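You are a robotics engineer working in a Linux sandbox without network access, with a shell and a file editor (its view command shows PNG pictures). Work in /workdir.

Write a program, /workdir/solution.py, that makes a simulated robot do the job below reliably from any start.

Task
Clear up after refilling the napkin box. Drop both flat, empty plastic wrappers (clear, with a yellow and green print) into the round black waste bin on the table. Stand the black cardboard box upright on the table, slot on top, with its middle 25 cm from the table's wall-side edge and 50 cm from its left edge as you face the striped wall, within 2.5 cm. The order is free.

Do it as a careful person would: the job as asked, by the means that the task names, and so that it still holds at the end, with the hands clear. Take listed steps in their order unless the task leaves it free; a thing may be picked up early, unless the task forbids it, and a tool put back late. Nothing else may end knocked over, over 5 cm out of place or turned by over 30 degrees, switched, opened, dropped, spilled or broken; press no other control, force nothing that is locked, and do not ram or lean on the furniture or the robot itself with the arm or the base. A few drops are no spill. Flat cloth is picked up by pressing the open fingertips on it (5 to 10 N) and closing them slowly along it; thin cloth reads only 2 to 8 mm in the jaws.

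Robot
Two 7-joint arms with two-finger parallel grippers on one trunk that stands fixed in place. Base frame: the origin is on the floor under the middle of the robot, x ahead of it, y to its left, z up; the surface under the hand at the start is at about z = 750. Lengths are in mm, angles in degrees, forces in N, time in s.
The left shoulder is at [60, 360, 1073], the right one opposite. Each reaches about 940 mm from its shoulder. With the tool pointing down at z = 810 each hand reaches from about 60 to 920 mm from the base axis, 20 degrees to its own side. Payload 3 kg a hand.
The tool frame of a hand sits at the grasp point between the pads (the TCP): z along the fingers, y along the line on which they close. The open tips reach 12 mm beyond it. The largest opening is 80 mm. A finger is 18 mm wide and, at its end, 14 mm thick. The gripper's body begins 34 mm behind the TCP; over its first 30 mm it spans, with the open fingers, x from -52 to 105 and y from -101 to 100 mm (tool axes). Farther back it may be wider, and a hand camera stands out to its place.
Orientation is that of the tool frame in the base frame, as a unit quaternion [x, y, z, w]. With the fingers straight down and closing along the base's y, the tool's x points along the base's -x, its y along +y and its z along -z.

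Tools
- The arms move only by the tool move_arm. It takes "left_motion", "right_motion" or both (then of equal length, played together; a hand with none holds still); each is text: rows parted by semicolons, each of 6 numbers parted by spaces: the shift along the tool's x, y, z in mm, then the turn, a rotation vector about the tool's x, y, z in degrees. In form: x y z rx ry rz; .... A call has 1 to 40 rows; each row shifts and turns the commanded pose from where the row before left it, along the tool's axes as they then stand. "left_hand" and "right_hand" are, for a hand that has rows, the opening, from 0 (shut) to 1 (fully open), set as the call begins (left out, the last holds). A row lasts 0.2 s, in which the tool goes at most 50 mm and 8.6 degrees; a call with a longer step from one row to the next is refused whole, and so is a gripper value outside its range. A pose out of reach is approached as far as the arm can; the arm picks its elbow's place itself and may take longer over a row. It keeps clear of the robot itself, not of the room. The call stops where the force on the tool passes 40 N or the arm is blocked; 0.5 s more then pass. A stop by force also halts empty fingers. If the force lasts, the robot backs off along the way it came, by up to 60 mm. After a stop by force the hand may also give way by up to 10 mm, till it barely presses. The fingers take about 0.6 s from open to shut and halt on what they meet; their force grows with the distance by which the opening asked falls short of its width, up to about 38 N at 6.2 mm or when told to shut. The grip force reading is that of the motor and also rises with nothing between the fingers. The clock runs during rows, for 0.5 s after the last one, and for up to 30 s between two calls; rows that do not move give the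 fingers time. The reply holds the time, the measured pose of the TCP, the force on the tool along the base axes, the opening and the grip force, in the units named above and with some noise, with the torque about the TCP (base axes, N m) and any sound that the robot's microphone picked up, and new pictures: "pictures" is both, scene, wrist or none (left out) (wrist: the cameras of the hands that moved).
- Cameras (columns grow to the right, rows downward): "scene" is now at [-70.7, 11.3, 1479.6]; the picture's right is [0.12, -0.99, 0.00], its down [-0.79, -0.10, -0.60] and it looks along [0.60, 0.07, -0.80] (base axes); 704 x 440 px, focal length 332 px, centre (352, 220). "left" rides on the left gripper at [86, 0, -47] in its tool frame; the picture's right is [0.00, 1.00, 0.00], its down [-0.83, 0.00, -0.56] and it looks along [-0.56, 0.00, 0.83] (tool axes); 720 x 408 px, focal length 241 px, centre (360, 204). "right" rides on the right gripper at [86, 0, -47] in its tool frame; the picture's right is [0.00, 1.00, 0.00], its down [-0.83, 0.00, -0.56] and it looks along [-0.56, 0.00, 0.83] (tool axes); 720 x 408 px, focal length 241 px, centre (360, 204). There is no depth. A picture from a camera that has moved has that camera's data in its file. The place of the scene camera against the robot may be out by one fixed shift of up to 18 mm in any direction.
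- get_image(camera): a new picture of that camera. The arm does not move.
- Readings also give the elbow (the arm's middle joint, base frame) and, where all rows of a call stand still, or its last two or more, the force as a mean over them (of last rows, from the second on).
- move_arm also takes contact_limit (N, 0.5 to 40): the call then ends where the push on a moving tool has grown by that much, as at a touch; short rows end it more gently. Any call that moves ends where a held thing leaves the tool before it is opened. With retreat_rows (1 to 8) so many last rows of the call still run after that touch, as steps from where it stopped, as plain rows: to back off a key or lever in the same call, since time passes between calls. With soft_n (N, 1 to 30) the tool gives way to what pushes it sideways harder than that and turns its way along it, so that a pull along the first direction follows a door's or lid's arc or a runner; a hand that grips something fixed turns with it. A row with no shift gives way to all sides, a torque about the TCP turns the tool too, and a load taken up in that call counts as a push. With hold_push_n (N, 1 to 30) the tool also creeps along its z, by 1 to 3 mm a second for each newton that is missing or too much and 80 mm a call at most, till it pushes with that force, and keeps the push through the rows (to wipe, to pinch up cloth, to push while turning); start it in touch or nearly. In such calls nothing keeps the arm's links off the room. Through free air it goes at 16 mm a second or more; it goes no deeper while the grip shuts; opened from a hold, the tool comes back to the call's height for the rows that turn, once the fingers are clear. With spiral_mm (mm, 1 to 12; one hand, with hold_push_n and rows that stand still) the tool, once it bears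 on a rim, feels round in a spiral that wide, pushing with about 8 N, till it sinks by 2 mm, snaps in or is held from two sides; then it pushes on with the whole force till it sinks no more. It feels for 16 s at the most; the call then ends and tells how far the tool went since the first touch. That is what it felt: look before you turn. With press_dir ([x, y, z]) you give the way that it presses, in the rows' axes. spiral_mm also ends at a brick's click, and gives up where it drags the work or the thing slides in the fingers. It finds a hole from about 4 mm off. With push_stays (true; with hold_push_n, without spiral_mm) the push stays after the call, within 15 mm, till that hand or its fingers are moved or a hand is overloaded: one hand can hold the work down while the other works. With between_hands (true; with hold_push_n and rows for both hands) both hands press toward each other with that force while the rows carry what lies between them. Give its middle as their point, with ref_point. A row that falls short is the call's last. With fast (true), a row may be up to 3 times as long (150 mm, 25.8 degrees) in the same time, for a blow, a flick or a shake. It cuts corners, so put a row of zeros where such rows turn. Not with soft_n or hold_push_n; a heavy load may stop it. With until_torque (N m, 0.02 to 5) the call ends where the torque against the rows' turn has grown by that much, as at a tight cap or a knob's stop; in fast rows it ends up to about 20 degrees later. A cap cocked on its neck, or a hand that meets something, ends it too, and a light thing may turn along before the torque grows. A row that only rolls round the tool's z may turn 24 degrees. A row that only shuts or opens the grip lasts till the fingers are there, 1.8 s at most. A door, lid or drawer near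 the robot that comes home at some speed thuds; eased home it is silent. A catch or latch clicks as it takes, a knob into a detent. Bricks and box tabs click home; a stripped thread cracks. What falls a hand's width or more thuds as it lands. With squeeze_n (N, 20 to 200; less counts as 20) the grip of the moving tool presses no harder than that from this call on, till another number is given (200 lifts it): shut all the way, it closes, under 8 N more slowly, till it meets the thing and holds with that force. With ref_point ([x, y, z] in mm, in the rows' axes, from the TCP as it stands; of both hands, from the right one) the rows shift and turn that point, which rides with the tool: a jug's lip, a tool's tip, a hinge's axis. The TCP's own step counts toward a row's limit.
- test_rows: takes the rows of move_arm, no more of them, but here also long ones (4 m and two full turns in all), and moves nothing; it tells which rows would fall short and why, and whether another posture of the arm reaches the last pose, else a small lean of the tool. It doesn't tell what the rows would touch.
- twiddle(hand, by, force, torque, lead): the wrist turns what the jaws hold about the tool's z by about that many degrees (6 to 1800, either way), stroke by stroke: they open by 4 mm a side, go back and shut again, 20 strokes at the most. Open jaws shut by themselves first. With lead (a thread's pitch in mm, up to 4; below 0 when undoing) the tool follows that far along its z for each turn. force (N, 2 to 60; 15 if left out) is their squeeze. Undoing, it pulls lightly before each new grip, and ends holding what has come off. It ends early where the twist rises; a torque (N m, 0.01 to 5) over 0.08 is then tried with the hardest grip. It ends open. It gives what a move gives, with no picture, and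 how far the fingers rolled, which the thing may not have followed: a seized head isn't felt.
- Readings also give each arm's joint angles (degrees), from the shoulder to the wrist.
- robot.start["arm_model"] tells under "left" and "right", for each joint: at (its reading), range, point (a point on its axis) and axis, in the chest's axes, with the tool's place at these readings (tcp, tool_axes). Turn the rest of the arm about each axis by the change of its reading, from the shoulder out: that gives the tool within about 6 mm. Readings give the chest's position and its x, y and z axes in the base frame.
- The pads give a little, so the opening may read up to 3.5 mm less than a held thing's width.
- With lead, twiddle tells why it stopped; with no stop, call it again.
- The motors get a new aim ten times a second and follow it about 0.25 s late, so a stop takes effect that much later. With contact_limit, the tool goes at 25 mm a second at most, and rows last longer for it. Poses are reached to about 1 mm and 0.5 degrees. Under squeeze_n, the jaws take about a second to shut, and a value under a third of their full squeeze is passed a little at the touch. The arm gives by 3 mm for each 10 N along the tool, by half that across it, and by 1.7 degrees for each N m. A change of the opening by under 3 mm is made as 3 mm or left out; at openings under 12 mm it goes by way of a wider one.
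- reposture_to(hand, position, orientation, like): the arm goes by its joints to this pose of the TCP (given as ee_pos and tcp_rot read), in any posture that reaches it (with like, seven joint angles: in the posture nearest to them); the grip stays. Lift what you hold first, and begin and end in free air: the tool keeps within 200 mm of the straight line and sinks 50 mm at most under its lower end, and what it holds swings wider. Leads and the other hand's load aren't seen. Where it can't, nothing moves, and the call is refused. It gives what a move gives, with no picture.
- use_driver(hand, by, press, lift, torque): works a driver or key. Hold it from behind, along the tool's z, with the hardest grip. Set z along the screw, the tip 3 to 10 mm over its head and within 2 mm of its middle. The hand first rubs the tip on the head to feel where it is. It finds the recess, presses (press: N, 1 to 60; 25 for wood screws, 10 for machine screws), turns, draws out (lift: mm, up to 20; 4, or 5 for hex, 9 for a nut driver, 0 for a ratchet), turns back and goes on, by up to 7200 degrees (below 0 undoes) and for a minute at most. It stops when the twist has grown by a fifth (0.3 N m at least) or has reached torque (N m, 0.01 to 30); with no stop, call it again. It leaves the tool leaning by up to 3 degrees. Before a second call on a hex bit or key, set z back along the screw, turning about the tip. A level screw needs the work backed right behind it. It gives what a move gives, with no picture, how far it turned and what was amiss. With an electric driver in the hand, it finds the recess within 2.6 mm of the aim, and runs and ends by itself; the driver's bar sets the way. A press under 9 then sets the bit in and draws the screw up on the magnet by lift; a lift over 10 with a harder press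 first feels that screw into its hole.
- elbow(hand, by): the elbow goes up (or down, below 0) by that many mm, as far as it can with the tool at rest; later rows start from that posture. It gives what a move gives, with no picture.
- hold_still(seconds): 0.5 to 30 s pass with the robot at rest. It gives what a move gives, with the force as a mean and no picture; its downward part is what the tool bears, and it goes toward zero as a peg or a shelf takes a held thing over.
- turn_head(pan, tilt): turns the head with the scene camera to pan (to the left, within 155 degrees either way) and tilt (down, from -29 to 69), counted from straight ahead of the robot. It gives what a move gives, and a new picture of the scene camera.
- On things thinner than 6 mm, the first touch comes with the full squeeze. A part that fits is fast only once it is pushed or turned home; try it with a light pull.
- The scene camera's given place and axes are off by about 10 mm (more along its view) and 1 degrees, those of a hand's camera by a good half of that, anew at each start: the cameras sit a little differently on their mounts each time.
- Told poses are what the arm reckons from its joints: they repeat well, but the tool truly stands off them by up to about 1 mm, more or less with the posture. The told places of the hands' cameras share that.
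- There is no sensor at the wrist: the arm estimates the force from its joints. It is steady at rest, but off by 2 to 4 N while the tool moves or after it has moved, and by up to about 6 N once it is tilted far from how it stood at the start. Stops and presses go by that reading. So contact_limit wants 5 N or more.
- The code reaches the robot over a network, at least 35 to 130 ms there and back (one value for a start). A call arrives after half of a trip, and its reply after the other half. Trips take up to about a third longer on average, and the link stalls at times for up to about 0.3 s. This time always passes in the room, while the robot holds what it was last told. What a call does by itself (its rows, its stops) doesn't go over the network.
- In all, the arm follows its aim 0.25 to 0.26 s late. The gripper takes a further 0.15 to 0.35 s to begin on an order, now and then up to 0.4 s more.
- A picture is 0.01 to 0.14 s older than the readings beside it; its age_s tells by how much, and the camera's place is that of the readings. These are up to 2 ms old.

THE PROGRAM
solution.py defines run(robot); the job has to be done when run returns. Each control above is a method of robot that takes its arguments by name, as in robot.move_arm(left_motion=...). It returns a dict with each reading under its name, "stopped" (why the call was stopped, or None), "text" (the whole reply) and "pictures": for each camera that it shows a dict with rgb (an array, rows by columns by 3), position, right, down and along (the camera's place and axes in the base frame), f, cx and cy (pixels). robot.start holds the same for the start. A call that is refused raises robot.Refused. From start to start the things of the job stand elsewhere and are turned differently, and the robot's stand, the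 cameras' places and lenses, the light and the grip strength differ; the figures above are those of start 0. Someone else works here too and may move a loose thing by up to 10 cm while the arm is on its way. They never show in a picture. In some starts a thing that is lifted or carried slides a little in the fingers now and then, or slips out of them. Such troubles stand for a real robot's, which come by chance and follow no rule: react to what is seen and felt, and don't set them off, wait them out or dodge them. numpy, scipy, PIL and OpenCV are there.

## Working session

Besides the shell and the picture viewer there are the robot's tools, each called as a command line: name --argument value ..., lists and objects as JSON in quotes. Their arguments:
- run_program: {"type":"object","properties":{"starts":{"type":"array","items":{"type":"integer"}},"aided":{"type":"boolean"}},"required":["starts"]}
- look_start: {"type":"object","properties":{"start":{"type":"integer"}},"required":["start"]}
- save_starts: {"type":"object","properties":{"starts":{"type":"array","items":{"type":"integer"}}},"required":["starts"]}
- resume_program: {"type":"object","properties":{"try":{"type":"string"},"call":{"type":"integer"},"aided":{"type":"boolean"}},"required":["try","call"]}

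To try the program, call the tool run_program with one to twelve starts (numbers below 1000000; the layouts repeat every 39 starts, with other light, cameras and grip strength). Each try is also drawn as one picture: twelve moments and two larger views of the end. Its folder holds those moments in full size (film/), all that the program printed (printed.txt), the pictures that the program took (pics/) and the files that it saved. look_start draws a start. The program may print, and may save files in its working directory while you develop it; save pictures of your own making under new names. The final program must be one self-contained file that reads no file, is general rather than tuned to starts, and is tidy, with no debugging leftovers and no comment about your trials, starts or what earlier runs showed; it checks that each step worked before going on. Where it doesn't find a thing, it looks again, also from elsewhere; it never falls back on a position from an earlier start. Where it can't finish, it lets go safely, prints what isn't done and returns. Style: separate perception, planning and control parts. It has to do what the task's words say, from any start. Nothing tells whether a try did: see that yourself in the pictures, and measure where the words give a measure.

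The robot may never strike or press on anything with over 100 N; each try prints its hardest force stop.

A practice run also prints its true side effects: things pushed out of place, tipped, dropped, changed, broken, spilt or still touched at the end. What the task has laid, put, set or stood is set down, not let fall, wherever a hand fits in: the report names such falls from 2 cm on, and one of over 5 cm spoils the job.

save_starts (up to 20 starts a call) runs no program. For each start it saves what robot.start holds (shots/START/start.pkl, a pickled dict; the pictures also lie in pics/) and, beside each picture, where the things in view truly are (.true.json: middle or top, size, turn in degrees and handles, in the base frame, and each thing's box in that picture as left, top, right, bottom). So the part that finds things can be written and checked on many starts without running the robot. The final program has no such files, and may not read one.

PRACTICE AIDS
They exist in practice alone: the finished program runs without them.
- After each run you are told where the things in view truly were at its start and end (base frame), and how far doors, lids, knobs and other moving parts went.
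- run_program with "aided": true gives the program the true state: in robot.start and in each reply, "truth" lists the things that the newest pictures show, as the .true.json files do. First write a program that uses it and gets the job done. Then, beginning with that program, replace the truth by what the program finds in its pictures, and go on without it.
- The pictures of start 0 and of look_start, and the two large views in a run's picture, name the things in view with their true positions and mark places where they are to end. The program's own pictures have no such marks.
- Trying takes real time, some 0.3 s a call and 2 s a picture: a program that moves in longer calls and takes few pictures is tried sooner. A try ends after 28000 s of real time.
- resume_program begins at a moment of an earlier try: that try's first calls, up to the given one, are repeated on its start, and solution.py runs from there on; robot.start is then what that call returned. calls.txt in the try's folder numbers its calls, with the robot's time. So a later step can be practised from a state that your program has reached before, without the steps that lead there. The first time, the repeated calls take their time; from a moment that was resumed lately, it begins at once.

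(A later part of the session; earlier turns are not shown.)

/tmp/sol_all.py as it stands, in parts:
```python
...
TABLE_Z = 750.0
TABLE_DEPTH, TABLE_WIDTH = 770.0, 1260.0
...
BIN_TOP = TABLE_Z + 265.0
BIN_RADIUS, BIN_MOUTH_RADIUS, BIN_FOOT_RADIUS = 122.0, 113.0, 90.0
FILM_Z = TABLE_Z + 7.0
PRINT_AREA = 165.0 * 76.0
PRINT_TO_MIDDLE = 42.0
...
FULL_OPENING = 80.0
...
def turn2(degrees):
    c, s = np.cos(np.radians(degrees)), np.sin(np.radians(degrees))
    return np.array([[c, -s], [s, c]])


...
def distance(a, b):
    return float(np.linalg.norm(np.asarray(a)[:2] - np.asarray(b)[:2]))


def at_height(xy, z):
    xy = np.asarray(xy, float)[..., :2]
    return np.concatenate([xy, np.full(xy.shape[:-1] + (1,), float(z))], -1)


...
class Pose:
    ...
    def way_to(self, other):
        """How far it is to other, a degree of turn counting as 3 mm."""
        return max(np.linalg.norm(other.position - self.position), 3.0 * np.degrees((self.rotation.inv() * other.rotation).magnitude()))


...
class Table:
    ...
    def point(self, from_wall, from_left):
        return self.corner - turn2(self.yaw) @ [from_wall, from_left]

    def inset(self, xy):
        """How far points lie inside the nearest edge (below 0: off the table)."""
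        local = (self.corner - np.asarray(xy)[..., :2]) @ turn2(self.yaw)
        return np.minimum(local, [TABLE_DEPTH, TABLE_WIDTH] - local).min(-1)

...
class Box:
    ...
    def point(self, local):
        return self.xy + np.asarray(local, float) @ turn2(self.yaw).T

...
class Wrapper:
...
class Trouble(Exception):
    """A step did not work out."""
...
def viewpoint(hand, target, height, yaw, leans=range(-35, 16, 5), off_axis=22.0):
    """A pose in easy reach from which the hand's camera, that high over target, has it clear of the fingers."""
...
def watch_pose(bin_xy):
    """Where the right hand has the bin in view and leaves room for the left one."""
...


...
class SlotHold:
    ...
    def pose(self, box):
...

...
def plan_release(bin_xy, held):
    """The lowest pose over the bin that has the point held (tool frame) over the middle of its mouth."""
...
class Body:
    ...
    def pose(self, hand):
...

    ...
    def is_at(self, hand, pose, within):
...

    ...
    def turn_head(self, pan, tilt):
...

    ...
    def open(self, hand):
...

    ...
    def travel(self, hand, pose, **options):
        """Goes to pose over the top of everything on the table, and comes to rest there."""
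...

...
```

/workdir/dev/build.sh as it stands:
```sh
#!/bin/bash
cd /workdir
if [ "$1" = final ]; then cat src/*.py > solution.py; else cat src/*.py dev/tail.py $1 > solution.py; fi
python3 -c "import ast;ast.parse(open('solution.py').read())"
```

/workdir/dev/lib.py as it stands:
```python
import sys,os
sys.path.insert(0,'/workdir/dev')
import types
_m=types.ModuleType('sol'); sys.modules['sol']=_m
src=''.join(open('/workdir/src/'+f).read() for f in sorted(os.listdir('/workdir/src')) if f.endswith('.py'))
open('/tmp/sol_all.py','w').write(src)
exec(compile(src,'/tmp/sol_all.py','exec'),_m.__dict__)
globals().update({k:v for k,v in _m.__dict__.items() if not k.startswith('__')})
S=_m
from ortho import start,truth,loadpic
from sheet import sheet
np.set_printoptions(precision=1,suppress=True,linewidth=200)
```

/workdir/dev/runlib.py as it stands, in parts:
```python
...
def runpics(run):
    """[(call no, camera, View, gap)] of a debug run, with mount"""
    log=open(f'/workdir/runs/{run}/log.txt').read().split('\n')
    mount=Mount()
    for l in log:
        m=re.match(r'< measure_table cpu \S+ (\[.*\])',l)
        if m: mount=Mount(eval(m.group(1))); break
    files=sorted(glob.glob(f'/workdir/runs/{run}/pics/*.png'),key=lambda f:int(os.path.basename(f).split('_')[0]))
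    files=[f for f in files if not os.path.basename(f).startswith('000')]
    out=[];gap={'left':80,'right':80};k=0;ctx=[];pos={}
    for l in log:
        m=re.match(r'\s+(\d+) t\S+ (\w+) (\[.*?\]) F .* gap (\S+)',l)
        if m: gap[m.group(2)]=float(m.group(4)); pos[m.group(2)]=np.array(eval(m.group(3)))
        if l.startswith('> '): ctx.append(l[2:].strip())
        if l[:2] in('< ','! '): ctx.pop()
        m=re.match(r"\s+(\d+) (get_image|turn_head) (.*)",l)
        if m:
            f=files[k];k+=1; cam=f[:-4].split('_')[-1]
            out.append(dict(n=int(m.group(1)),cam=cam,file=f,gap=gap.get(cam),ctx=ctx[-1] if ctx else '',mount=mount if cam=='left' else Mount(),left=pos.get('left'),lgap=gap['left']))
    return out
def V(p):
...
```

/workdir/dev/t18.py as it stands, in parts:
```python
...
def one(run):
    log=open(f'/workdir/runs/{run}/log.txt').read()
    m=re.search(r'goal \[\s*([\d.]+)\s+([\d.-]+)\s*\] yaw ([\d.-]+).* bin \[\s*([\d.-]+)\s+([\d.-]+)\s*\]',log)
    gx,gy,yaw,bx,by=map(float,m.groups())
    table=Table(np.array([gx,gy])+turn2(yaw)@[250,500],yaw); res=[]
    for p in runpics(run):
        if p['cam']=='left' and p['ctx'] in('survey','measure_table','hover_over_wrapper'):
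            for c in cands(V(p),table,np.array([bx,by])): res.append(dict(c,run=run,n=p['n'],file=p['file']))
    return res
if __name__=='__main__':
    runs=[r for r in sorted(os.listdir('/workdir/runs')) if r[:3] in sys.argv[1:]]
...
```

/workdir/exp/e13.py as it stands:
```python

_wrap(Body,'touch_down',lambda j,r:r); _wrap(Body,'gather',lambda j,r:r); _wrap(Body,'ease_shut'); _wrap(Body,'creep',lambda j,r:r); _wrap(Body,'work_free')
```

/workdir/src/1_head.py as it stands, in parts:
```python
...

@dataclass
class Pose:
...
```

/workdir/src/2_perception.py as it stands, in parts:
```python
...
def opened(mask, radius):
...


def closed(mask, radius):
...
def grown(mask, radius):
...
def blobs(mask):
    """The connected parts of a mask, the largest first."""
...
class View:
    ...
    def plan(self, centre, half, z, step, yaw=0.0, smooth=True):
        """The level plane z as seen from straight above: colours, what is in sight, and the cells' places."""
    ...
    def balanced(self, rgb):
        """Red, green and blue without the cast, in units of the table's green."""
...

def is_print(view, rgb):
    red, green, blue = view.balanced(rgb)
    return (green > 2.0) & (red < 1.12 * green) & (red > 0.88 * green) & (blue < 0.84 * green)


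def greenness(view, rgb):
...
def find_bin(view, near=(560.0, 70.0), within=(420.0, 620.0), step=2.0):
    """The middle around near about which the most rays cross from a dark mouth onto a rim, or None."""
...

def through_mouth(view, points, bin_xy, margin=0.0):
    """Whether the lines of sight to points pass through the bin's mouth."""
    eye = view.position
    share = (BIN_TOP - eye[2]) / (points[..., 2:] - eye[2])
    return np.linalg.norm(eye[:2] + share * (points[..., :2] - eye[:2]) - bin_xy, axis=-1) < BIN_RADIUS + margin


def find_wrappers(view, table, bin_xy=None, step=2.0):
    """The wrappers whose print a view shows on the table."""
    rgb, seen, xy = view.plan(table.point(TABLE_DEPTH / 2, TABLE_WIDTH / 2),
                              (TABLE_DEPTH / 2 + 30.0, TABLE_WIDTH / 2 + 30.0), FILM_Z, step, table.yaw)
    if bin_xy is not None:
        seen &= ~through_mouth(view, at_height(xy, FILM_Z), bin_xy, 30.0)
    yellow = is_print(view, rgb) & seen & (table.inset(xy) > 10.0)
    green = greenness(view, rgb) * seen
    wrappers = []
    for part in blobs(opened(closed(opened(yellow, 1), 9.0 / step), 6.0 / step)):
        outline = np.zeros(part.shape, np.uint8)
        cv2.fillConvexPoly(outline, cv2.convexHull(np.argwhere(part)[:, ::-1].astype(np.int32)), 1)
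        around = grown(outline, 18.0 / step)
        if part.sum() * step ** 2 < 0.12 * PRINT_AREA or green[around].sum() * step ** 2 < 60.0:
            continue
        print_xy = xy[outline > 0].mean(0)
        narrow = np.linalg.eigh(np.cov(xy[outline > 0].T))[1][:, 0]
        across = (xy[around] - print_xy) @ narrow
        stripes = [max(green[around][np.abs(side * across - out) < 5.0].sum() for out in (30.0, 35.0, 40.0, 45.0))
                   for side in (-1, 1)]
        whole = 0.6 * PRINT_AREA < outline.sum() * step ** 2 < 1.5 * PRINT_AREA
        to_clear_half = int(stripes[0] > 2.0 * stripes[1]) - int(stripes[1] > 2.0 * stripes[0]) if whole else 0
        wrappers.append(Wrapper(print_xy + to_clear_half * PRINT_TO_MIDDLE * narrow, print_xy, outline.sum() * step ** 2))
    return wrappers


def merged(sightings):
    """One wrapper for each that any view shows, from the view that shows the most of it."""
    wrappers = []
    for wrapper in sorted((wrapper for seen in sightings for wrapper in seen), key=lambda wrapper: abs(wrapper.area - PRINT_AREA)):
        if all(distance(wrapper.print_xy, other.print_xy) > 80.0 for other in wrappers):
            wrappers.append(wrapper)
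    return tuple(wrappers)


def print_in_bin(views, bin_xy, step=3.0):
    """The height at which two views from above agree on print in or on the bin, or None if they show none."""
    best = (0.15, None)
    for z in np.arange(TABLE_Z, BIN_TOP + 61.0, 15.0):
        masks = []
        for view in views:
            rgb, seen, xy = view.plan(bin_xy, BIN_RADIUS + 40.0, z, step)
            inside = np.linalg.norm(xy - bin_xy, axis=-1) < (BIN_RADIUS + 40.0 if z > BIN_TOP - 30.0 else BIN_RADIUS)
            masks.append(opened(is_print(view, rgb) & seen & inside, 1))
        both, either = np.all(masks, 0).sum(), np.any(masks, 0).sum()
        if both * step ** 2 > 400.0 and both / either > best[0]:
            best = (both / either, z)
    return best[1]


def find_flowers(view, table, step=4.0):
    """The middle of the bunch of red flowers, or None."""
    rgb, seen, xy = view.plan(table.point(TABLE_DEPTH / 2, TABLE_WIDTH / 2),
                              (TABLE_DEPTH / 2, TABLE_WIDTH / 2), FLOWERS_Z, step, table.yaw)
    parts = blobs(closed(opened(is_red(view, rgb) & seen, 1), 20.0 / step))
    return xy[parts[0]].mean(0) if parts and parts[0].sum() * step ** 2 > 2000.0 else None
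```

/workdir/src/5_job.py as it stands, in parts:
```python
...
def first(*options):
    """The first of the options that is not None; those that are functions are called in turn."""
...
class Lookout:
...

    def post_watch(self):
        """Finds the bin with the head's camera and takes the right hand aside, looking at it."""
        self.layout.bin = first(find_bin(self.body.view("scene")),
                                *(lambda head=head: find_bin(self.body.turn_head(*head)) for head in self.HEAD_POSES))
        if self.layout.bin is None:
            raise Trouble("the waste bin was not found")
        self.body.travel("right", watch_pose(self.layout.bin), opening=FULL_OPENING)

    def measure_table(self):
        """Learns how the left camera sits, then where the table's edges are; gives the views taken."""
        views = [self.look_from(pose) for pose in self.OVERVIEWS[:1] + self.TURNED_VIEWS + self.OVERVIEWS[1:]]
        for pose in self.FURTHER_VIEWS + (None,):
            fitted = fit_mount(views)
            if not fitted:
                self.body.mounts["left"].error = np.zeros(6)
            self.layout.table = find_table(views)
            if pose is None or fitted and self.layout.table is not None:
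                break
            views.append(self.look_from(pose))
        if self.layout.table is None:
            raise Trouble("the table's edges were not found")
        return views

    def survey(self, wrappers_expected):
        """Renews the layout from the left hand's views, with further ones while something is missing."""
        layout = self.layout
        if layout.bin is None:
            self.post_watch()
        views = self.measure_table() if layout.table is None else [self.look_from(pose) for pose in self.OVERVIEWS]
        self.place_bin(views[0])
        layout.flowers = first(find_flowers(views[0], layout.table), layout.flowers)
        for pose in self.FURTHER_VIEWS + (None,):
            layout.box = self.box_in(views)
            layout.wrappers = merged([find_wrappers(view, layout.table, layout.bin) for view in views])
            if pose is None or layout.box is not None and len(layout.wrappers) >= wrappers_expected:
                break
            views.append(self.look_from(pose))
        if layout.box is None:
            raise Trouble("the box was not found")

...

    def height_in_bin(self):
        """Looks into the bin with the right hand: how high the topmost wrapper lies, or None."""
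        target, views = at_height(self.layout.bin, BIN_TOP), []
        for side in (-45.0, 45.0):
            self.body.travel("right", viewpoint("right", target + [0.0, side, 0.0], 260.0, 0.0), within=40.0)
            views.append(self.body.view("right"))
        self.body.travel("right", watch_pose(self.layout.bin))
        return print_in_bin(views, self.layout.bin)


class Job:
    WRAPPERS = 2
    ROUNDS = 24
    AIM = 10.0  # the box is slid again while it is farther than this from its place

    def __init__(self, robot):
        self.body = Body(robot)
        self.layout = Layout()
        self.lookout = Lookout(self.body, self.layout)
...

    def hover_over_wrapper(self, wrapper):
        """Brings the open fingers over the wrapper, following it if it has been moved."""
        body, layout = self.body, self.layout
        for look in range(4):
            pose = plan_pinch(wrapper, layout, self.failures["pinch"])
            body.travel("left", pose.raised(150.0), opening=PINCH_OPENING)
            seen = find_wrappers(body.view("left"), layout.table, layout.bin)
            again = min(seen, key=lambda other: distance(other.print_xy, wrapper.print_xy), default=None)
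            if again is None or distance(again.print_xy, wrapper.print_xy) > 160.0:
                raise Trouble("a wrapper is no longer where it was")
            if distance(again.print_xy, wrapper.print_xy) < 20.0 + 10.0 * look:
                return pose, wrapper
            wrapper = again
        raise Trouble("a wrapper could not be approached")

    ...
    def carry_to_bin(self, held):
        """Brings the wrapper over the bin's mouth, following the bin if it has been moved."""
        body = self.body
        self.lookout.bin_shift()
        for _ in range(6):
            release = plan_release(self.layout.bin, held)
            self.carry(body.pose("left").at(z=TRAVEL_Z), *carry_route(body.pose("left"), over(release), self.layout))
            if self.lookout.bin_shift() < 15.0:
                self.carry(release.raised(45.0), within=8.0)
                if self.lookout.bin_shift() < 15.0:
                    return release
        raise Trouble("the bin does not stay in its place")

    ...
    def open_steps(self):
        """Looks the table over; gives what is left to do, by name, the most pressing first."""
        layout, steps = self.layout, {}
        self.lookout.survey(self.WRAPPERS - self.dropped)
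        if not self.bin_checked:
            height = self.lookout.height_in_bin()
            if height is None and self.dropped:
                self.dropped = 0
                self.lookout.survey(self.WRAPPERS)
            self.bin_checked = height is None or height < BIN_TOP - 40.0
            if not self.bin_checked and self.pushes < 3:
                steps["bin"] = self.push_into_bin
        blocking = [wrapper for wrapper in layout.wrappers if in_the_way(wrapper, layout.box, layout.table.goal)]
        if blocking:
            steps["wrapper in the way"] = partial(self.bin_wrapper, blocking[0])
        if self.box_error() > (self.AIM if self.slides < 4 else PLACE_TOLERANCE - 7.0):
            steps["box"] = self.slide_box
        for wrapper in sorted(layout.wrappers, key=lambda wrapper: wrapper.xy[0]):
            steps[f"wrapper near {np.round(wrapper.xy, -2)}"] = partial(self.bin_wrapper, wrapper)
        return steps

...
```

```bash
cd /workdir && python3 - <<'EOF'
p='src/2_perception.py'; s=open(p).read()
s=s.replace('''def is_print(view, rgb):
    red, green, blue = view.balanced(rgb)
    return (green > 2.0) & (red < 1.12 * green) & (red > 0.88 * green) & (blue < 0.84 * green)
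''','''def is_print(view, rgb, paleness=0.84):
    red, green, blue = view.balanced(rgb)
    return (green > 2.0) & (red < 1.12 * green) & (red > 0.88 * green) & (blue < paleness * green)
''')
old=s[s.index('def find_wrappers('):s.index('def merged(')]
new='''def find_wrappers(view, table, bin_xy, step=2.0):
    """The wrappers whose print a view shows on the table: yellow beside green or, face down, a deep yellow."""
    rgb, seen, xy = view.plan(table.point(TABLE_DEPTH / 2, TABLE_WIDTH / 2),
                              (TABLE_DEPTH / 2 + 30.0, TABLE_WIDTH / 2 + 30.0), FILM_Z, step, table.yaw)
    seen &= ~through_mouth(view, at_height(xy, FILM_Z), bin_xy, 30.0)
    yellow = is_print(view, rgb) & seen & (table.inset(xy) > 10.0)
    green = greenness(view, rgb) * seen * step ** 2
    wrappers = []
    for part in blobs(opened(closed(opened(yellow, 1), 9.0 / step), 6.0 / step)):
        outline = np.zeros(part.shape, np.uint8)
        cv2.fillConvexPoly(outline, cv2.convexHull(np.argwhere(part)[:, ::-1].astype(np.int32)), 1)
        around, area = grown(outline, 18.0 / step), outline.sum() * step ** 2
        deep = is_print(view, rgb[part & yellow], paleness=0.72).mean() > 0.5
        if part.sum() * step ** 2 < 0.12 * PRINT_AREA or not (deep or green[around].sum() > 60.0):
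            continue
        print_xy = xy[outline > 0].mean(0)
        narrow = np.linalg.eigh(np.cov(xy[outline > 0].T))[1][:, 0]
        across = (xy[around] - print_xy) @ narrow
        stripes = [30.0 + max(green[around][np.abs(side * across - out) < 5.0].sum() for out in (30.0, 35.0, 40.0, 45.0))
                   for side in (-1, 1)]
        whole = 0.6 * PRINT_AREA < area < 1.5 * PRINT_AREA
        to_clear_half = int(stripes[0] > 2.0 * stripes[1]) - int(stripes[1] > 2.0 * stripes[0]) if whole else 0
        wrappers.append(Wrapper(print_xy + to_clear_half * PRINT_TO_MIDDLE * narrow, print_xy, area))
    return wrappers


'''
s=s.replace(old,new)
old=s[s.index('def print_in_bin('):s.index('def find_flowers(')]
new='''def print_in_bin(views, bin_xy, step=3.0):
    """The height at which two views from above agree on print within the bin's mouth, or None if they show none."""
    best = (0.15, None)
    for z in np.arange(TABLE_Z, BIN_TOP + 61.0, 15.0):
        masks = []
        for view in views:
            rgb, seen, xy = view.plan(bin_xy, BIN_RADIUS, z, step)
            masks.append(opened(is_print(view, rgb) & seen & through_mouth(view, at_height(xy, z), bin_xy, -12.0), 1))
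        both, either = np.all(masks, 0).sum(), np.any(masks, 0).sum()
        if both * step ** 2 > 400.0 and both / either > best[0]:
            best = (both / either, z)
    return best[1]


'''
s=s.replace(old,new)
s=s.replace('def through_mouth(view, points, bin_xy, margin=0.0):','def through_mouth(view, points, bin_xy, margin):')
open(p,'w').write(s)

p='src/5_job.py'; s=open(p).read()
old=s[s.index('    def post_watch(self'):s.index('    def measure_table(self')]
new='''    def post_watch(self):
        """Takes the right hand aside, looking at the bin; the head's camera first tells where that is."""
        if self.layout.bin is None:
            self.layout.bin = first(find_bin(self.body.view("scene")),
                                    *(lambda head=head: find_bin(self.body.turn_head(*head)) for head in self.HEAD_POSES))
        if self.layout.bin is None:
            raise Trouble("the waste bin was not found")
        post = watch_pose(self.layout.bin)
        if self.body.pose("right").way_to(post) > 45.0:
            self.body.travel("right", post, opening=FULL_OPENING)

'''
s=s.replace(old,new)
s=s.replace('''        if layout.bin is None:
            self.post_watch()
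        views = self.measure_table()''','''        self.post_watch()
        views = self.measure_table()''')
old=s[s.index('    def height_in_bin(self'):s.index('class Job:')]
new='''    def height_in_bin(self):
        """Looks into the bin with the right hand, the left one out of its way: how high print lies there, or None."""
        if not self.body.is_at("left", self.OVERVIEWS[-1], 40.0):
            self.body.travel("left", self.OVERVIEWS[-1], within=40.0)
        target, views = at_height(self.layout.bin, BIN_TOP), []
        for side in (-45.0, 45.0):
            self.body.travel("right", viewpoint("right", target + [0.0, side, 0.0], 260.0, 0.0), within=40.0)
            views.append(self.body.view("right"))
        self.post_watch()
        return print_in_bin(views, first(find_bin(views[0], self.layout.bin, 40.0), self.layout.bin))


'''
s=s.replace(old,new)
s=s.replace('''        for _ in range(6):
            release = plan_release(self.layout.bin, held)
''','''        for _ in range(6):
            self.lookout.post_watch()
            release = plan_release(self.layout.bin, held)
''')
s=s.replace('''                self.lookout.survey(self.WRAPPERS)
''','''                self.lookout.survey(self.WRAPPERS)
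            elif height is not None:
                self.dropped = max(self.dropped, 1)
''')
open(p,'w').write(s)
EOF
cat > dev/t19.py <<'EOF'
from runlib import *
import sys
from multiprocessing import Pool
old={}
exec(''.join(open('/tmp/src_v2/'+f).read() for f in sorted(os.listdir('/tmp/src_v2')) if f.endswith('.py')).replace('@dataclass','@dataclass'),S.__dict__.copy() and old.update(__name__='sol') or old)
def one(run):
    log=open(f'/workdir/runs/{run}/log.txt').read()
    m=re.search(r'goal \[\s*([\d.]+)\s+([\d.-]+)\s*\] yaw ([\d.-]+).* bin \[\s*([\d.-]+)\s+([\d.-]+)\s*\]',log)
    gx,gy,yaw,bx,by=map(float,m.groups()); b=np.array([bx,by])
    table=Table(np.array([gx,gy])+turn2(yaw)@[250,500],yaw); res=[]
    ps=runpics(run); hb=[p for p in ps if p['ctx']=='height_in_bin']; hs=[]
    for a,c in zip(hb,hb[1:]):
        if c['n']==a['n']+2:
            vs=[V(a),V(c)]; f=find_bin(vs[0],b,40.0)
            hs.append((old['print_in_bin'](vs,b),print_in_bin(vs,first(f,b)),f is not None))
    res.append(run+' '+' '.join('%s>%s%s'%(o and int(o),n and int(n),'' if f else '?') for o,n,f in hs))
    for p in ps:
        if p['cam']=='left' and p['ctx'] in('survey','measure_table','hover_over_wrapper'):
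            v=V(p); o=old['find_wrappers'](v,table,b); n=find_wrappers(v,table,b)
            if len(o)!=len(n) or any(distance(a.xy,c.xy)>1 for a,c in zip(o,n)):
                res.append('   %d %s | %s'%(p['n'],[(w.xy.round().tolist(),round(distance(w.xy,w.print_xy))) for w in o],[(w.xy.round().tolist(),round(distance(w.xy,w.print_xy))) for w in n]))
    return res
if __name__=='__main__':
    runs=[r for r in sorted(os.listdir('/workdir/runs')) if r[:3] in sys.argv[1:]]
    with Pool(2) as P:
        for r in P.map(one,runs): print('\n'.join(r[:4]), '(+%d)'%(len(r)-4) if len(r)>4 else '')
EOF
cd dev && python3 t19.py 037 038 066 2>&1 | cut -c1-200
```

```text
037_start1004 780>795 825>825 
037_start1009 810>795 825>825
   25 [([441.0, 403.0], 42), ([647.0, 442.0], 42)] | [([422.0, 365.0], 0), ([647.0, 442.0], 42)] 
037_start1017 810>810 855>855 
037_start103 780>780 810>810 
038_start106 870>855 825>810 
038_start107 810>810 840>840 
038_start108 780>780 825>825 
038_start109 795>780 825>825 
038_start110 765>765 840>795 
038_start111 750>750 780>765 
038_start112 765>765 900>900 
038_start113 765>765 840>840 
038_start114 765>765 825>825 
038_start115 810>810 825>810
   56 [([596.0, 393.0], 42), ([472.0, 304.0], 42), ([330.0, 325.0], 0)] | [([596.0, 393.0], 42), ([430.0, 309.0], 0), ([330.0, 325.0], 0)] 
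038_start116 765>765 855>855 
038_start117 750>750 750>750 
066_start1056 None>None 780>780 765>765 810>810 
066_start1057 1020>None 1005>None 1005>None 1005>None 765>765 780>780 810>810
   61 [([596.0, 392.0], 42)] | [([596.0, 392.0], 42), ([475.0, 51.0], 0)]
   63 [([591.0, 391.0], 42)] | [([591.0, 391.0], 42), ([475.0, 48.0], 0)]
   68 [([594.0, 392.0], 42)] | [([594.0, 392.0], 42), ([475.0, 45.0], 0)] (+25)
066_start1058 None>None 765>780 780>780 825>825 
066_start1059  
066_start1060 None>None 795>780 795>795 795>795
   64 [([592.0, 441.0], 42), ([309.0, 390.0], 42)] | [([592.0, 441.0], 42), ([312.0, 432.0], 0)]
   130 [] | [([473.0, -90.0], 0)] 
066_start1061 None>None 795>810 795>795 825>810 
```

```bash
cd /workdir && dev/build.sh "exp/e13.py exp/e24.py"
```

```text
(no output)
```

run_program --starts '[1057,1059,1062,1063,1064,1065,1066,1067,1068,1069]' --aided true

```text
start 1057: the program ran to its end; ended at 292 s after 171 calls; force stops 0; side effects: none; picture: runs/067_start1057/film.png
truly, at the start (base frame, mm): spare 12-napkin pack wrapper middle [361.0, 379.0, 753.0]; waste bin middle [552.0, -215.0, 883.0], turned -38.0 degrees; 36-napkin pack wrapper middle [591.0, 390.0, 759.0]; slotted cardboard box middle [367.0, 127.0, 791.0], turned 0.0 degrees; table top [700.0, 21.0, 750.0], turned -90.0 degrees
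truly, at the end (base frame, mm): waste bin middle [552.0, -215.0, 883.0], turned -38.0 degrees; 36-napkin pack wrapper middle [503.0, -225.0, 850.0]; slotted cardboard box middle [720.0, 147.0, 791.0], turned 0.0 degrees; table top [700.0, 21.0, 750.0], turned -90.0 degrees
truly, parts that move: box end flap turns from 0 (shut) to 90 (open) degrees: 0 at the start, 0 to 0 on the way, -0 at the end; tuck tab turns from 0 (shut) to 80 (open) degrees: 3.1 at the start, 3.1 to 3.1 on the way, 3.1 at the end; front dust flap turns from 0 (shut) to 120 (open) degrees: 1.5 at the start, 1.5 to 1.5 on the way, 1.5 at the end
INJECT slip at 0.66 [ 470.5   -5.3 1124.9] 0.0
Trouble (wrapper near [400. 400.]): a wrapper slipped out of the jaws
INJECT slip at 0.82 [ 505.3  -98.9 1125.2] 0.0
Trouble (wrapper near [600. 400.]): a wrapper slipped out of the jaws
Done.

start 1059: the program ran to its end; ended at 283 s after 156 calls; force stops 0; side effects: none; picture: runs/067_start1059/film.png
truly, at the start (base frame, mm): spare 12-napkin pack wrapper middle [361.0, 479.0, 753.0]; waste bin middle [454.0, -130.0, 883.0], turned 171.0 degrees; 36-napkin pack wrapper middle [591.0, 490.0, 759.0]; slotted cardboard box middle [427.0, 107.0, 791.0], turned 0.0 degrees; table top [700.0, 120.0, 750.0], turned -90.0 degrees
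truly, at the end (base frame, mm): spare 12-napkin pack wrapper middle [460.0, -14.0, 1008.0]; waste bin middle [454.0, -130.0, 883.0], turned 171.0 degrees; 36-napkin pack wrapper middle [458.0, -114.0, 812.0]; slotted cardboard box middle [721.0, 246.0, 791.0], turned 0.0 degrees; table top [700.0, 120.0, 750.0], turned -90.0 degrees
truly, parts that move: box end flap turns from 0 (shut) to 90 (open) degrees: 0 at the start, 0 to 0 on the way, -0 at the end; tuck tab turns from 0 (shut) to 80 (open) degrees: 3.1 at the start, 3.1 to 3.1 on the way, 3.1 at the end
INJECT slip at 0.85 [ 440.9  -31.8 1125.1] 0.0
Trouble (wrapper near [400. 500.]): a wrapper slipped out of the jaws
Done.

start 1062: the program ran to its end; ended at 295 s after 168 calls; force stops 0; side effects: none; picture: runs/067_start1062/film.png
truly, at the start (base frame, mm): spare 12-napkin pack wrapper middle [411.0, 479.0, 753.0]; waste bin middle [667.0, -192.0, 883.0], turned -73.0 degrees; 36-napkin pack wrapper middle [641.0, 490.0, 759.0]; slotted cardboard box middle [709.0, 49.0, 791.0], turned 0.0 degrees; table top [750.0, 120.0, 750.0], turned -90.0 degrees
truly, at the end (base frame, mm): waste bin middle [667.0, -192.0, 883.0], turned -73.0 degrees; slotted cardboard box middle [770.0, 250.0, 791.0], turned 0.0 degrees; table top [750.0, 120.0, 750.0], turned -90.0 degrees
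truly, parts that move: box end flap turns from 0 (shut) to 90 (open) degrees: 0 at the start, 0 to 0 on the way, -0 at the end; tuck tab turns from 0 (shut) to 80 (open) degrees: 3.1 at the start, 3.1 to 3.1 on the way, 3.1 at the end; front dust flap turns from 0 (shut) to 120 (open) degrees: 1.5 at the start, 1.5 to 1.5 on the way, 1.5 at the end
INJECT slip at 0.03 [ 413.3  482.  1125.4] 0.0
Trouble (wrapper near [400. 500.]): a wrapper slipped out of the jaws
INJECT slip at 0.28 [ 567.9  301.2 1123.8] 0.0
Trouble (wrapper near [600. 500.]): a wrapper slipped out of the jaws
Done.

start 1063: the program ran to its end; ended at 300 s after 169 calls; force stops 0; side effects: none; picture: runs/067_start1063/film.png
truly, at the start (base frame, mm): spare 12-napkin pack wrapper middle [361.0, 429.0, 753.0]; waste bin middle [461.0, -224.0, 883.0], turned -91.0 degrees; 36-napkin pack wrapper middle [591.0, 440.0, 759.0]; slotted cardboard box middle [420.0, 35.0, 791.0], turned 0.0 degrees; table top [700.0, 71.0, 750.0], turned -90.0 degrees
truly, at the end (base frame, mm): waste bin middle [461.0, -224.0, 883.0], turned -91.0 degrees; slotted cardboard box middle [721.0, 199.0, 791.0], turned -1.0 degrees; table top [700.0, 71.0, 750.0], turned -90.0 degrees
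truly, parts that move: tuck tab turns from 0 (shut) to 80 (open) degrees: 3.1 at the start, 3.1 to 3.1 on the way, 3.1 at the end; box end flap turns from 0 (shut) to 90 (open) degrees: 0 at the start, 0 to 0 on the way, -0 at the end; front dust flap turns from 0 (shut) to 120 (open) degrees: 1.5 at the start, 1.5 to 1.5 on the way, 1.5 at the end
INJECT slip at 0.54 [ 413.1  105.5 1124.2] 0.0
Trouble (wrapper near [400. 400.]): a wrapper slipped out of the jaws
INJECT slip at 0.19 [ 537.6  318.4 1124.8] 0.0
Trouble (wrapper near [600. 400.]): a wrapper slipped out of the jaws
Done.

start 1064: the program ran to its end; ended at 376 s after 207 calls; force stops 0; side effects: none; picture: runs/067_start1064/film.png
truly, at the start (base frame, mm): spare 12-napkin pack wrapper middle [361.0, 429.0, 753.0]; waste bin middle [464.0, -210.0, 883.0], turned 173.0 degrees; 36-napkin pack wrapper middle [591.0, 440.0, 759.0]; slotted cardboard box middle [501.0, 15.0, 791.0], turned 0.0 degrees; table top [700.0, 70.0, 750.0], turned -90.0 degrees
truly, at the end (base frame, mm): waste bin middle [464.0, -210.0, 883.0], turned 173.0 degrees; slotted cardboard box middle [720.0, 198.0, 791.0], turned 0.0 degrees; table top [700.0, 70.0, 750.0], turned -90.0 degrees; tuck tab middle [637.0, 198.0, 829.0], turned to 3.0 degrees (shut 0.0, open 80.0)
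truly, parts that move: box end flap turns from 0 (shut) to 90 (open) degrees: 0 at the start, 0 to 0.2 on the way, 0.1 at the end; tuck tab turns from 0 (shut) to 80 (open) degrees: 3 at the start, 3 to 3 on the way, 3 at the end
Trouble (box): the fingers did not go into the slot
INJECT slip at 0.24 [ 393.4  279.  1124.2] 0.0
Trouble (wrapper near [400. 400.]): a wrapper slipped out of the jaws
Trouble (wrapper near [400. 300.]): the fingers did not get hold of a wrapper
INJECT slip at 0.64 [ 455.5   28.4 1124.9] 0.0
Trouble (wrapper near [600. 400.]): a wrapper slipped out of the jaws
Done.

start 1065: the program ran to its end; ended at 286 s after 169 calls; force stops 0; side effects: none; picture: runs/067_start1065/film.png
truly, at the start (base frame, mm): spare 12-napkin pack wrapper middle [411.0, 429.0, 753.0]; waste bin middle [568.0, -223.0, 883.0], turned 155.0 degrees; 36-napkin pack wrapper middle [641.0, 440.0, 759.0]; slotted cardboard box middle [598.0, 141.0, 791.0], turned 0.0 degrees; table top [750.0, 70.0, 750.0], turned -90.0 degrees
truly, at the end (base frame, mm): waste bin middle [568.0, -223.0, 883.0], turned 155.0 degrees; slotted cardboard box middle [772.0, 199.0, 791.0], turned 0.0 degrees; table top [750.0, 70.0, 750.0], turned -90.0 degrees
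truly, parts that move: tuck tab turns from 0 (shut) to 80 (open) degrees: 3.1 at the start, 3.1 to 3.1 on the way, 3.1 at the end; box end flap turns from 0 (shut) to 90 (open) degrees: 0 at the start, 0 to 0 on the way, -0 at the end; front dust flap turns from 0 (shut) to 120 (open) degrees: 1.5 at the start, 1.5 to 1.5 on the way, 1.5 at the end
INJECT slip at 0.08 [ 424.3  377.9 1124.7] 0.0
Trouble (wrapper near [400. 400.]): a wrapper slipped out of the jaws
INJECT slip at 0.21 [ 595.4  303.1 1124.8] 0.0
Trouble (wrapper near [600. 400.]): a wrapper slipped out of the jaws
Done.

start 1066: the program ran to its end; ended at 310 s after 171 calls; force stops 0; side effects: none; picture: runs/067_start1066/film.png
truly, at the start (base frame, mm): spare 12-napkin pack wrapper middle [361.0, 379.0, 753.0]; waste bin middle [351.0, -270.0, 883.0], turned -90.0 degrees; 36-napkin pack wrapper middle [591.0, 390.0, 759.0]; slotted cardboard box middle [323.0, 24.0, 791.0], turned 0.0 degrees; table top [700.0, 20.0, 750.0], turned -90.0 degrees; artificial rose bunch middle [699.0, -45.0, 879.0], turned -90.0 degrees
truly, at the end (base frame, mm): waste bin middle [351.0, -270.0, 883.0], turned -90.0 degrees; 36-napkin pack wrapper middle [339.0, -266.0, 803.0]; slotted cardboard box middle [717.0, 144.0, 791.0], turned 0.0 degrees; table top [700.0, 20.0, 750.0], turned -90.0 degrees
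truly, parts that move: box end flap turns from 0 (shut) to 90 (open) degrees: 0 at the start, 0 to 0 on the way, -0 at the end; tuck tab turns from 0 (shut) to 80 (open) degrees: 3.1 at the start, 3.1 to 3.1 on the way, 3.1 at the end; front dust flap turns from 0 (shut) to 120 (open) degrees: 1.5 at the start, 1.5 to 1.5 on the way, 1.5 at the end
INJECT slip at 0.64 [ 390.7  -53.1 1124.8] 0.0
Trouble (wrapper near [400. 400.]): a wrapper slipped out of the jaws
INJECT slip at 0.42 [ 465.   111.4 1124.7] 0.0
Trouble (wrapper near [600. 400.]): a wrapper slipped out of the jaws
Done.

start 1067: the program ran to its end; ended at 292 s after 170 calls; force stops 0; side effects: none; picture: runs/067_start1067/film.png
truly, at the start (base frame, mm): spare 12-napkin pack wrapper middle [361.0, 479.0, 753.0]; waste bin middle [509.0, -54.0, 883.0], turned -160.0 degrees; 36-napkin pack wrapper middle [591.0, 490.0, 759.0]; slotted cardboard box middle [497.0, 282.0, 791.0], turned 0.0 degrees; table top [700.0, 120.0, 750.0], turned -90.0 degrees; artificial rose bunch middle [775.0, 55.0, 879.0], turned -90.0 degrees
truly, at the end (base frame, mm): waste bin middle [509.0, -54.0, 883.0], turned -160.0 degrees; slotted cardboard box middle [719.0, 249.0, 791.0], turned 0.0 degrees; table top [700.0, 120.0, 750.0], turned -90.0 degrees
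truly, parts that move: box end flap turns from 0 (shut) to 90 (open) degrees: 0 at the start, 0 to 0 on the way, -0 at the end; front dust flap turns from 0 (shut) to 120 (open) degrees: 1.5 at the start, 1.5 to 1.5 on the way, 1.5 at the end; tuck tab turns from 0 (shut) to 80 (open) degrees: 3.1 at the start, 3.1 to 3.1 on the way, 3.1 at the end
INJECT slip at 0.33 [ 406.6  310.7 1125.9] 0.0
Trouble (wrapper near [400. 500.]): a wrapper slipped out of the jaws
INJECT slip at 0.76 [ 490.7   90.7 1125.6] 0.0
Trouble (wrapper near [600. 500.]): a wrapper slipped out of the jaws
Done.

start 1068: the program ran to its end; ended at 326 s after 188 calls; force stops 0; side effects: none; picture: runs/067_start1068/film.png
truly, at the start (base frame, mm): spare 12-napkin pack wrapper middle [361.0, 479.0, 753.0]; waste bin middle [343.0, -170.0, 883.0], turned -90.0 degrees; 36-napkin pack wrapper middle [591.0, 490.0, 759.0]; slotted cardboard box middle [266.0, 126.0, 791.0], turned 0.0 degrees; table top [700.0, 120.0, 750.0], turned -90.0 degrees
truly, at the end (base frame, mm): spare 12-napkin pack wrapper middle [339.0, -179.0, 769.0]; waste bin middle [343.0, -170.0, 883.0], turned -90.0 degrees; 36-napkin pack wrapper middle [335.0, -161.0, 806.0]; slotted cardboard box middle [725.0, 250.0, 791.0], turned 0.0 degrees; table top [700.0, 120.0, 750.0], turned -90.0 degrees
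truly, parts that move: box end flap turns from 0 (shut) to 90 (open) degrees: 0 at the start, 0 to 0 on the way, -0 at the end; tuck tab turns from 0 (shut) to 80 (open) degrees: 3.1 at the start, 3.1 to 3.1 on the way, 3.1 at the end; front dust flap turns from 0 (shut) to 120 (open) degrees: 1.5 at the start, 1.5 to 1.5 on the way, 1.5 at the end
INJECT slip at 0.13 [ 361.4  400.3 1125.1] 0.0
Trouble (wrapper near [400. 500.]): a wrapper slipped out of the jaws
INJECT slip at 0.56 [ 446.8  126.1 1124.7] 0.0
Trouble (wrapper near [600. 500.]): a wrapper slipped out of the jaws
Done.

start 1069: the program ran to its end; ended at 302 s after 169 calls; force stops 0; side effects: none; picture: runs/067_start1069/film.png
truly, at the start (base frame, mm): spare 12-napkin pack wrapper middle [361.0, 479.0, 753.0]; waste bin middle [364.0, -170.0, 883.0], turned -90.0 degrees; 36-napkin pack wrapper middle [591.0, 490.0, 759.0]; slotted cardboard box middle [377.0, 32.0, 791.0], turned 0.0 degrees; table top [700.0, 120.0, 750.0], turned -90.0 degrees
truly, at the end (base frame, mm): waste bin middle [364.0, -170.0, 883.0], turned -90.0 degrees; 36-napkin pack wrapper middle [363.0, -167.0, 795.0]; slotted cardboard box middle [719.0, 249.0, 791.0], turned 0.0 degrees; table top [700.0, 120.0, 750.0], turned -90.0 degrees; tuck tab middle [637.0, 249.0, 829.0], turned to 3.1 degrees (shut 0.0, open 80.0)
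truly, parts that move: box end flap turns from 0 (shut) to 90 (open) degrees: 0 at the start, 0 to 0 on the way, -0 at the end; front dust flap turns from 0 (shut) to 120 (open) degrees: 1.5 at the start, 1.5 to 1.5 on the way, 1.5 at the end; tuck tab turns from 0 (shut) to 80 (open) degrees: 3.1 at the start, 3.1 to 3.1 on the way, 3.1 at the end
INJECT slip at 0.53 [ 414.2  158.3 1125.6] 0.0
Trouble (wrapper near [400. 500.]): a wrapper slipped out of the jaws
INJECT slip at 0.33 [ 496.6  277.  1124.9] 0.0
Trouble (wrapper near [600. 500.]): a wrapper slipped out of the jaws
Done.
```

View /workdir/runs/067_start1059/film.png

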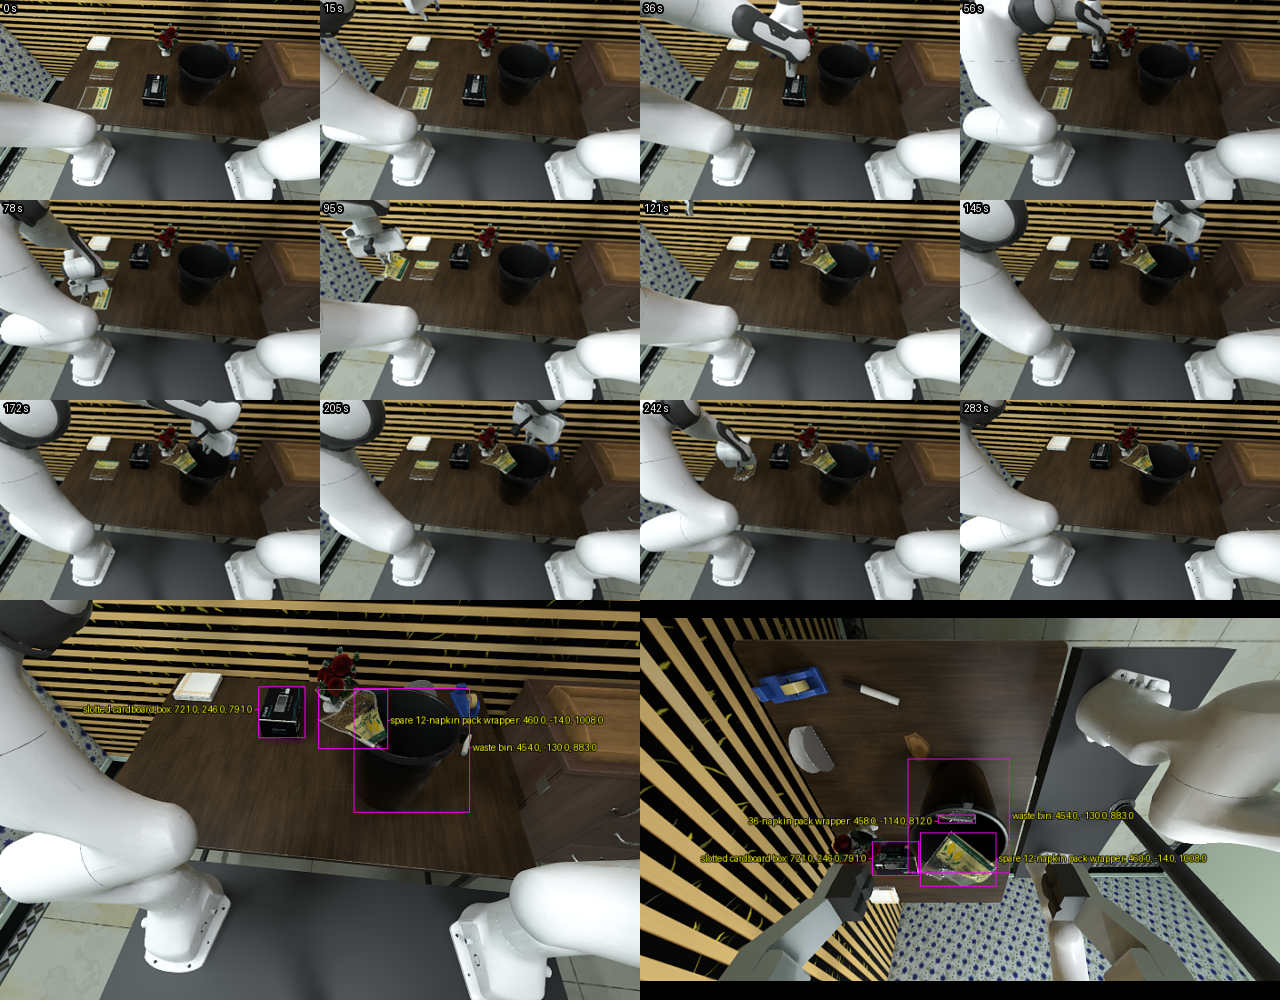

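```bash
cd /workdir && awk '/INJECT slip/{f=1} f' runs/067_start1059/log.txt | grep -E "^[<!] (surv|heig|push|bin_w)|TRUTH spare|INJECT" | cut -c1-220 | head -30; echo; awk '/INJECT box/{f=1} f' runs/067_start1064/log.txt | head -42 | cut -c1-260
```

```text
INJECT slip 0.8511981417646453
! bin_wrapper a wrapper slipped out of the jaws
< survey cpu 3.9 goal [722.5 247.6] yaw 0.34 box (([720.7, 245. ]), -0.1) bin [ 454. -122.] off [-4. 14.] fl [795.4  58.9] wr [(([596.5, 487.9]), 12588)]
< height_in_bin cpu 0.3 1005.0
< push_into_bin cpu 0.0 
< survey cpu 0.6 goal [722.5 247.6] yaw 0.34 box (([721.4, 245.2]), -0.2) bin [ 454. -122.] off [-2. 12.] fl [794.5  60.3] wr [(([594., 492.]), 13332)]
< height_in_bin cpu 0.3 1005.0
< push_into_bin cpu 0.0 
< survey cpu 0.6 goal [722.5 247.6] yaw 0.34 box (([721.4, 244.9]), -0.1) bin [ 454. -122.] off [-2. 10.] fl [795.2  60.3] wr [(([593.9, 491.1]), 13332)]
< height_in_bin cpu 0.3 1005.0
< push_into_bin cpu 0.0 
< survey cpu 0.7 goal [722.5 247.6] yaw 0.34 box (([721. , 245.3]), -0.2) bin [ 454. -122.] off [-2. 12.] fl [795.4  59.6] wr [(([592.5, 492.2]), 13152)]
< height_in_bin cpu 0.3 1005.0
INJECT wrapper [ -3.7 -51.1]
INJECT bin [-71.6   6.3]
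      TRUTH spare 12-napkin pack wrapper [461.0, -12.0, 1013.0]   1040.0
      TRUTH spare 12-napkin pack wrapper [460.0, -10.0, 1008.0]   1039.0
      TRUTH spare 12-napkin pack wrapper [460.0, -14.0, 1008.0]   1036.0
< bin_wrapper cpu 1.0 
< survey cpu 0.7 goal [722.5 247.6] yaw 0.34 box (([721.2, 245.1]), -0.1) bin [ 454.4 -121.7] off [-2. 12.] fl [795.1  60.5] wr []
< height_in_bin cpu 0.3 795.0

INJECT box [-3.4 67.9]
> hover_over_slot
  12 t29.4 left [497.4, 84.2, 979.8] F [-1.6, -0.9, 1.5] gap 28.5 G 0.1 q46 [131.2, -0.9, 47.1] {'left_hand': 0.35}  
  13 get_image {'camera': 'left'}
> bin_shift
  14 get_image {'camera': 'right'}
< bin_shift cpu 0.0 (0.0, array([ 466., -200.]))
  15 t33.8 left [519.9, 70.2, 1143.9] F [-2.4, 0.5, 1.2] gap 80.0 G 0.1 q46 [96.6, -2.0, 91.7] {'left_hand': 1.0}  
  16 get_image {'camera': 'left'}
  17 t40.9 left [499.0, 15.7, 981.2] F [-2.0, -0.4, 1.4] gap 27.6 G 0.2 q46 [123.1, -4.4, 49.0] {'left_hand': 0.35}  
  18 get_image {'camera': 'left'}
> bin_shift
  19 get_image {'camera': 'right'}
< bin_shift cpu 0.1 (2.8, array([ 468., -198.]))
  20 t43.4 left [499.4, 16.0, 889.6] F [0.0, -0.3, 1.2] gap 27.6 G 0.1 q46 [125.4, -10.0, 38.0] {}  
  21 get_image {'camera': 'left'}
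> bin_shift
  22 get_image {'camera': 'right'}
< bin_shift cpu 0.1 (2.8, array([ 466., -200.]))
< hover_over_slot cpu 4.1 ((SlotHold(offset=array([-2.,  1.]), turn=-90.0, lean=0.0, entering=28.0, sliding=48.0), [array([501.6,  15. ]), array([534.8, 199.2]), array([721.7, 198.9])]), Box(xy=array([501.6,  15. ]), yaw=np.float64(-0.13819262837336055)))
  23 t45.0 left [499.6, 15.5, 852.1] F [-1.0, 0.7, 3.0] gap 27.6 G 0.1 q46 [125.2, -12.8, 33.8] {}  
  24 t46.8 left [499.8, 15.8, 844.2] F [-2.5, 0.2, -0.3] gap 27.6 G 0.0 q46 [125.2, -13.4, 32.9] {'contact_limit': 5.0} stopped in row 6 (left hand): the force on the tool changed by as much as was asked; the commanded pose now li 
! slide_box the fingers did not go into the slot
> work_free
  25 t49.4 left [499.7, 15.8, 844.5] F [-1.8, -1.1, 1.2] gap 63.7 G 0.3 q46 [125.2, -13.4, 33.0] {'squeeze_n': 200.0, 'left_hand': 0.8}  
      TRUTH slotted cardboard box [506.0, 15.0, 791.0] 0.0 0 [750.0, 832.0]
      TRUTH box end flap [415.0, 15.0, 792.0]   
> creep
  26 t51.2 left [499.7, 15.9, 853.5] F [-1.9, -0.9, 0.1] gap 63.7 G 0.2 q46 [125.3, -12.7, 33.9] {'contact_limit': 15.0}  
  27 t52.5 left [499.4, 16.0, 859.5] F [-1.7, -2.2, -0.8] gap 63.7 G 0.1 q46 [125.4, -12.3, 34.6] {'contact_limit': 15.0}  
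< creep cpu 0.0 True
< work_free cpu 0.0 
  28 t55.5 left [499.1, 15.1, 1126.1] F [-1.6, -1.8, -1.7] gap 63.7 G 0.0 q46 [110.5, 0.2, 69.7] {}  
> survey
  29 t59.0 left [499.9, 29.5, 1269.5] F [-0.7, -1.5, -0.5] gap 79.6 G 0.2 q46 [64.5, 4.8, 118.3] {'left_hand': 1.0}  
  30 get_image {'camera': 'left'}
  31 t62.1 left [600.9, 400.0, 1229.4] F [-0.7, -0.6, 0.2] gap 79.6 G 0.1 q46 [73.7, -2.1, 114.2] {'left_hand': 1.0}  
  32 get_image {'camera': 'left'}
  33 get_image {'camera': 'right'}
< survey cpu 0.5 goal [721.7 198.9] yaw 0.0 box (([506.4,  15.1]), -0.1) bin [ 466. -200.] off [0. 8.] fl [756.1   9.9] wr [(([592.5, 442.2]), 12616), (([366.7, 426.1]), 12648)]
> slide_box
> hover_over_slot
```

```bash
cd /workdir && cat > dev/t20.py <<'EOF'
from runlib import *
import sys,pickle
pairs=[]
for run in [r for r in sorted(os.listdir('/workdir/runs')) if r[:3] in sys.argv[1:]]:
    log=open(f'/workdir/runs/{run}/log.txt').read()
    m=re.search(r' bin \[\s*([\d.-]+)\s+([\d.-]+)\s*\]',log); b=np.array(list(map(float,m.groups())))
    hb=[p for p in runpics(run) if p['ctx']=='height_in_bin']
    for a,c in zip(hb,hb[1:]):
        if c['n']==a['n']+2: pairs.append((run,a,c,first(find_bin(V(a),b,40.0),b)))
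pickle.dump([(r,{k:v for k,v in a.items() if k!='mount'},{k:v for k,v in c.items() if k!='mount'},b) for r,a,c,b in pairs],open('/tmp/pairs.pkl','wb'))
print(len(pairs))
from PIL import Image
sel=[p for p in pairs if p[0]=='067_start1059'][-2:]
W=Image.new('RGB',(1440,816))
for i,p in enumerate(sel):
    for j in (0,1): W.paste(Image.open(p[1+j]['file']),(j*720,i*408))
W.save('/workdir/view/rim.png')
EOF
cd dev && python3 t20.py 037 038 051 066 067
```

```text
116
```

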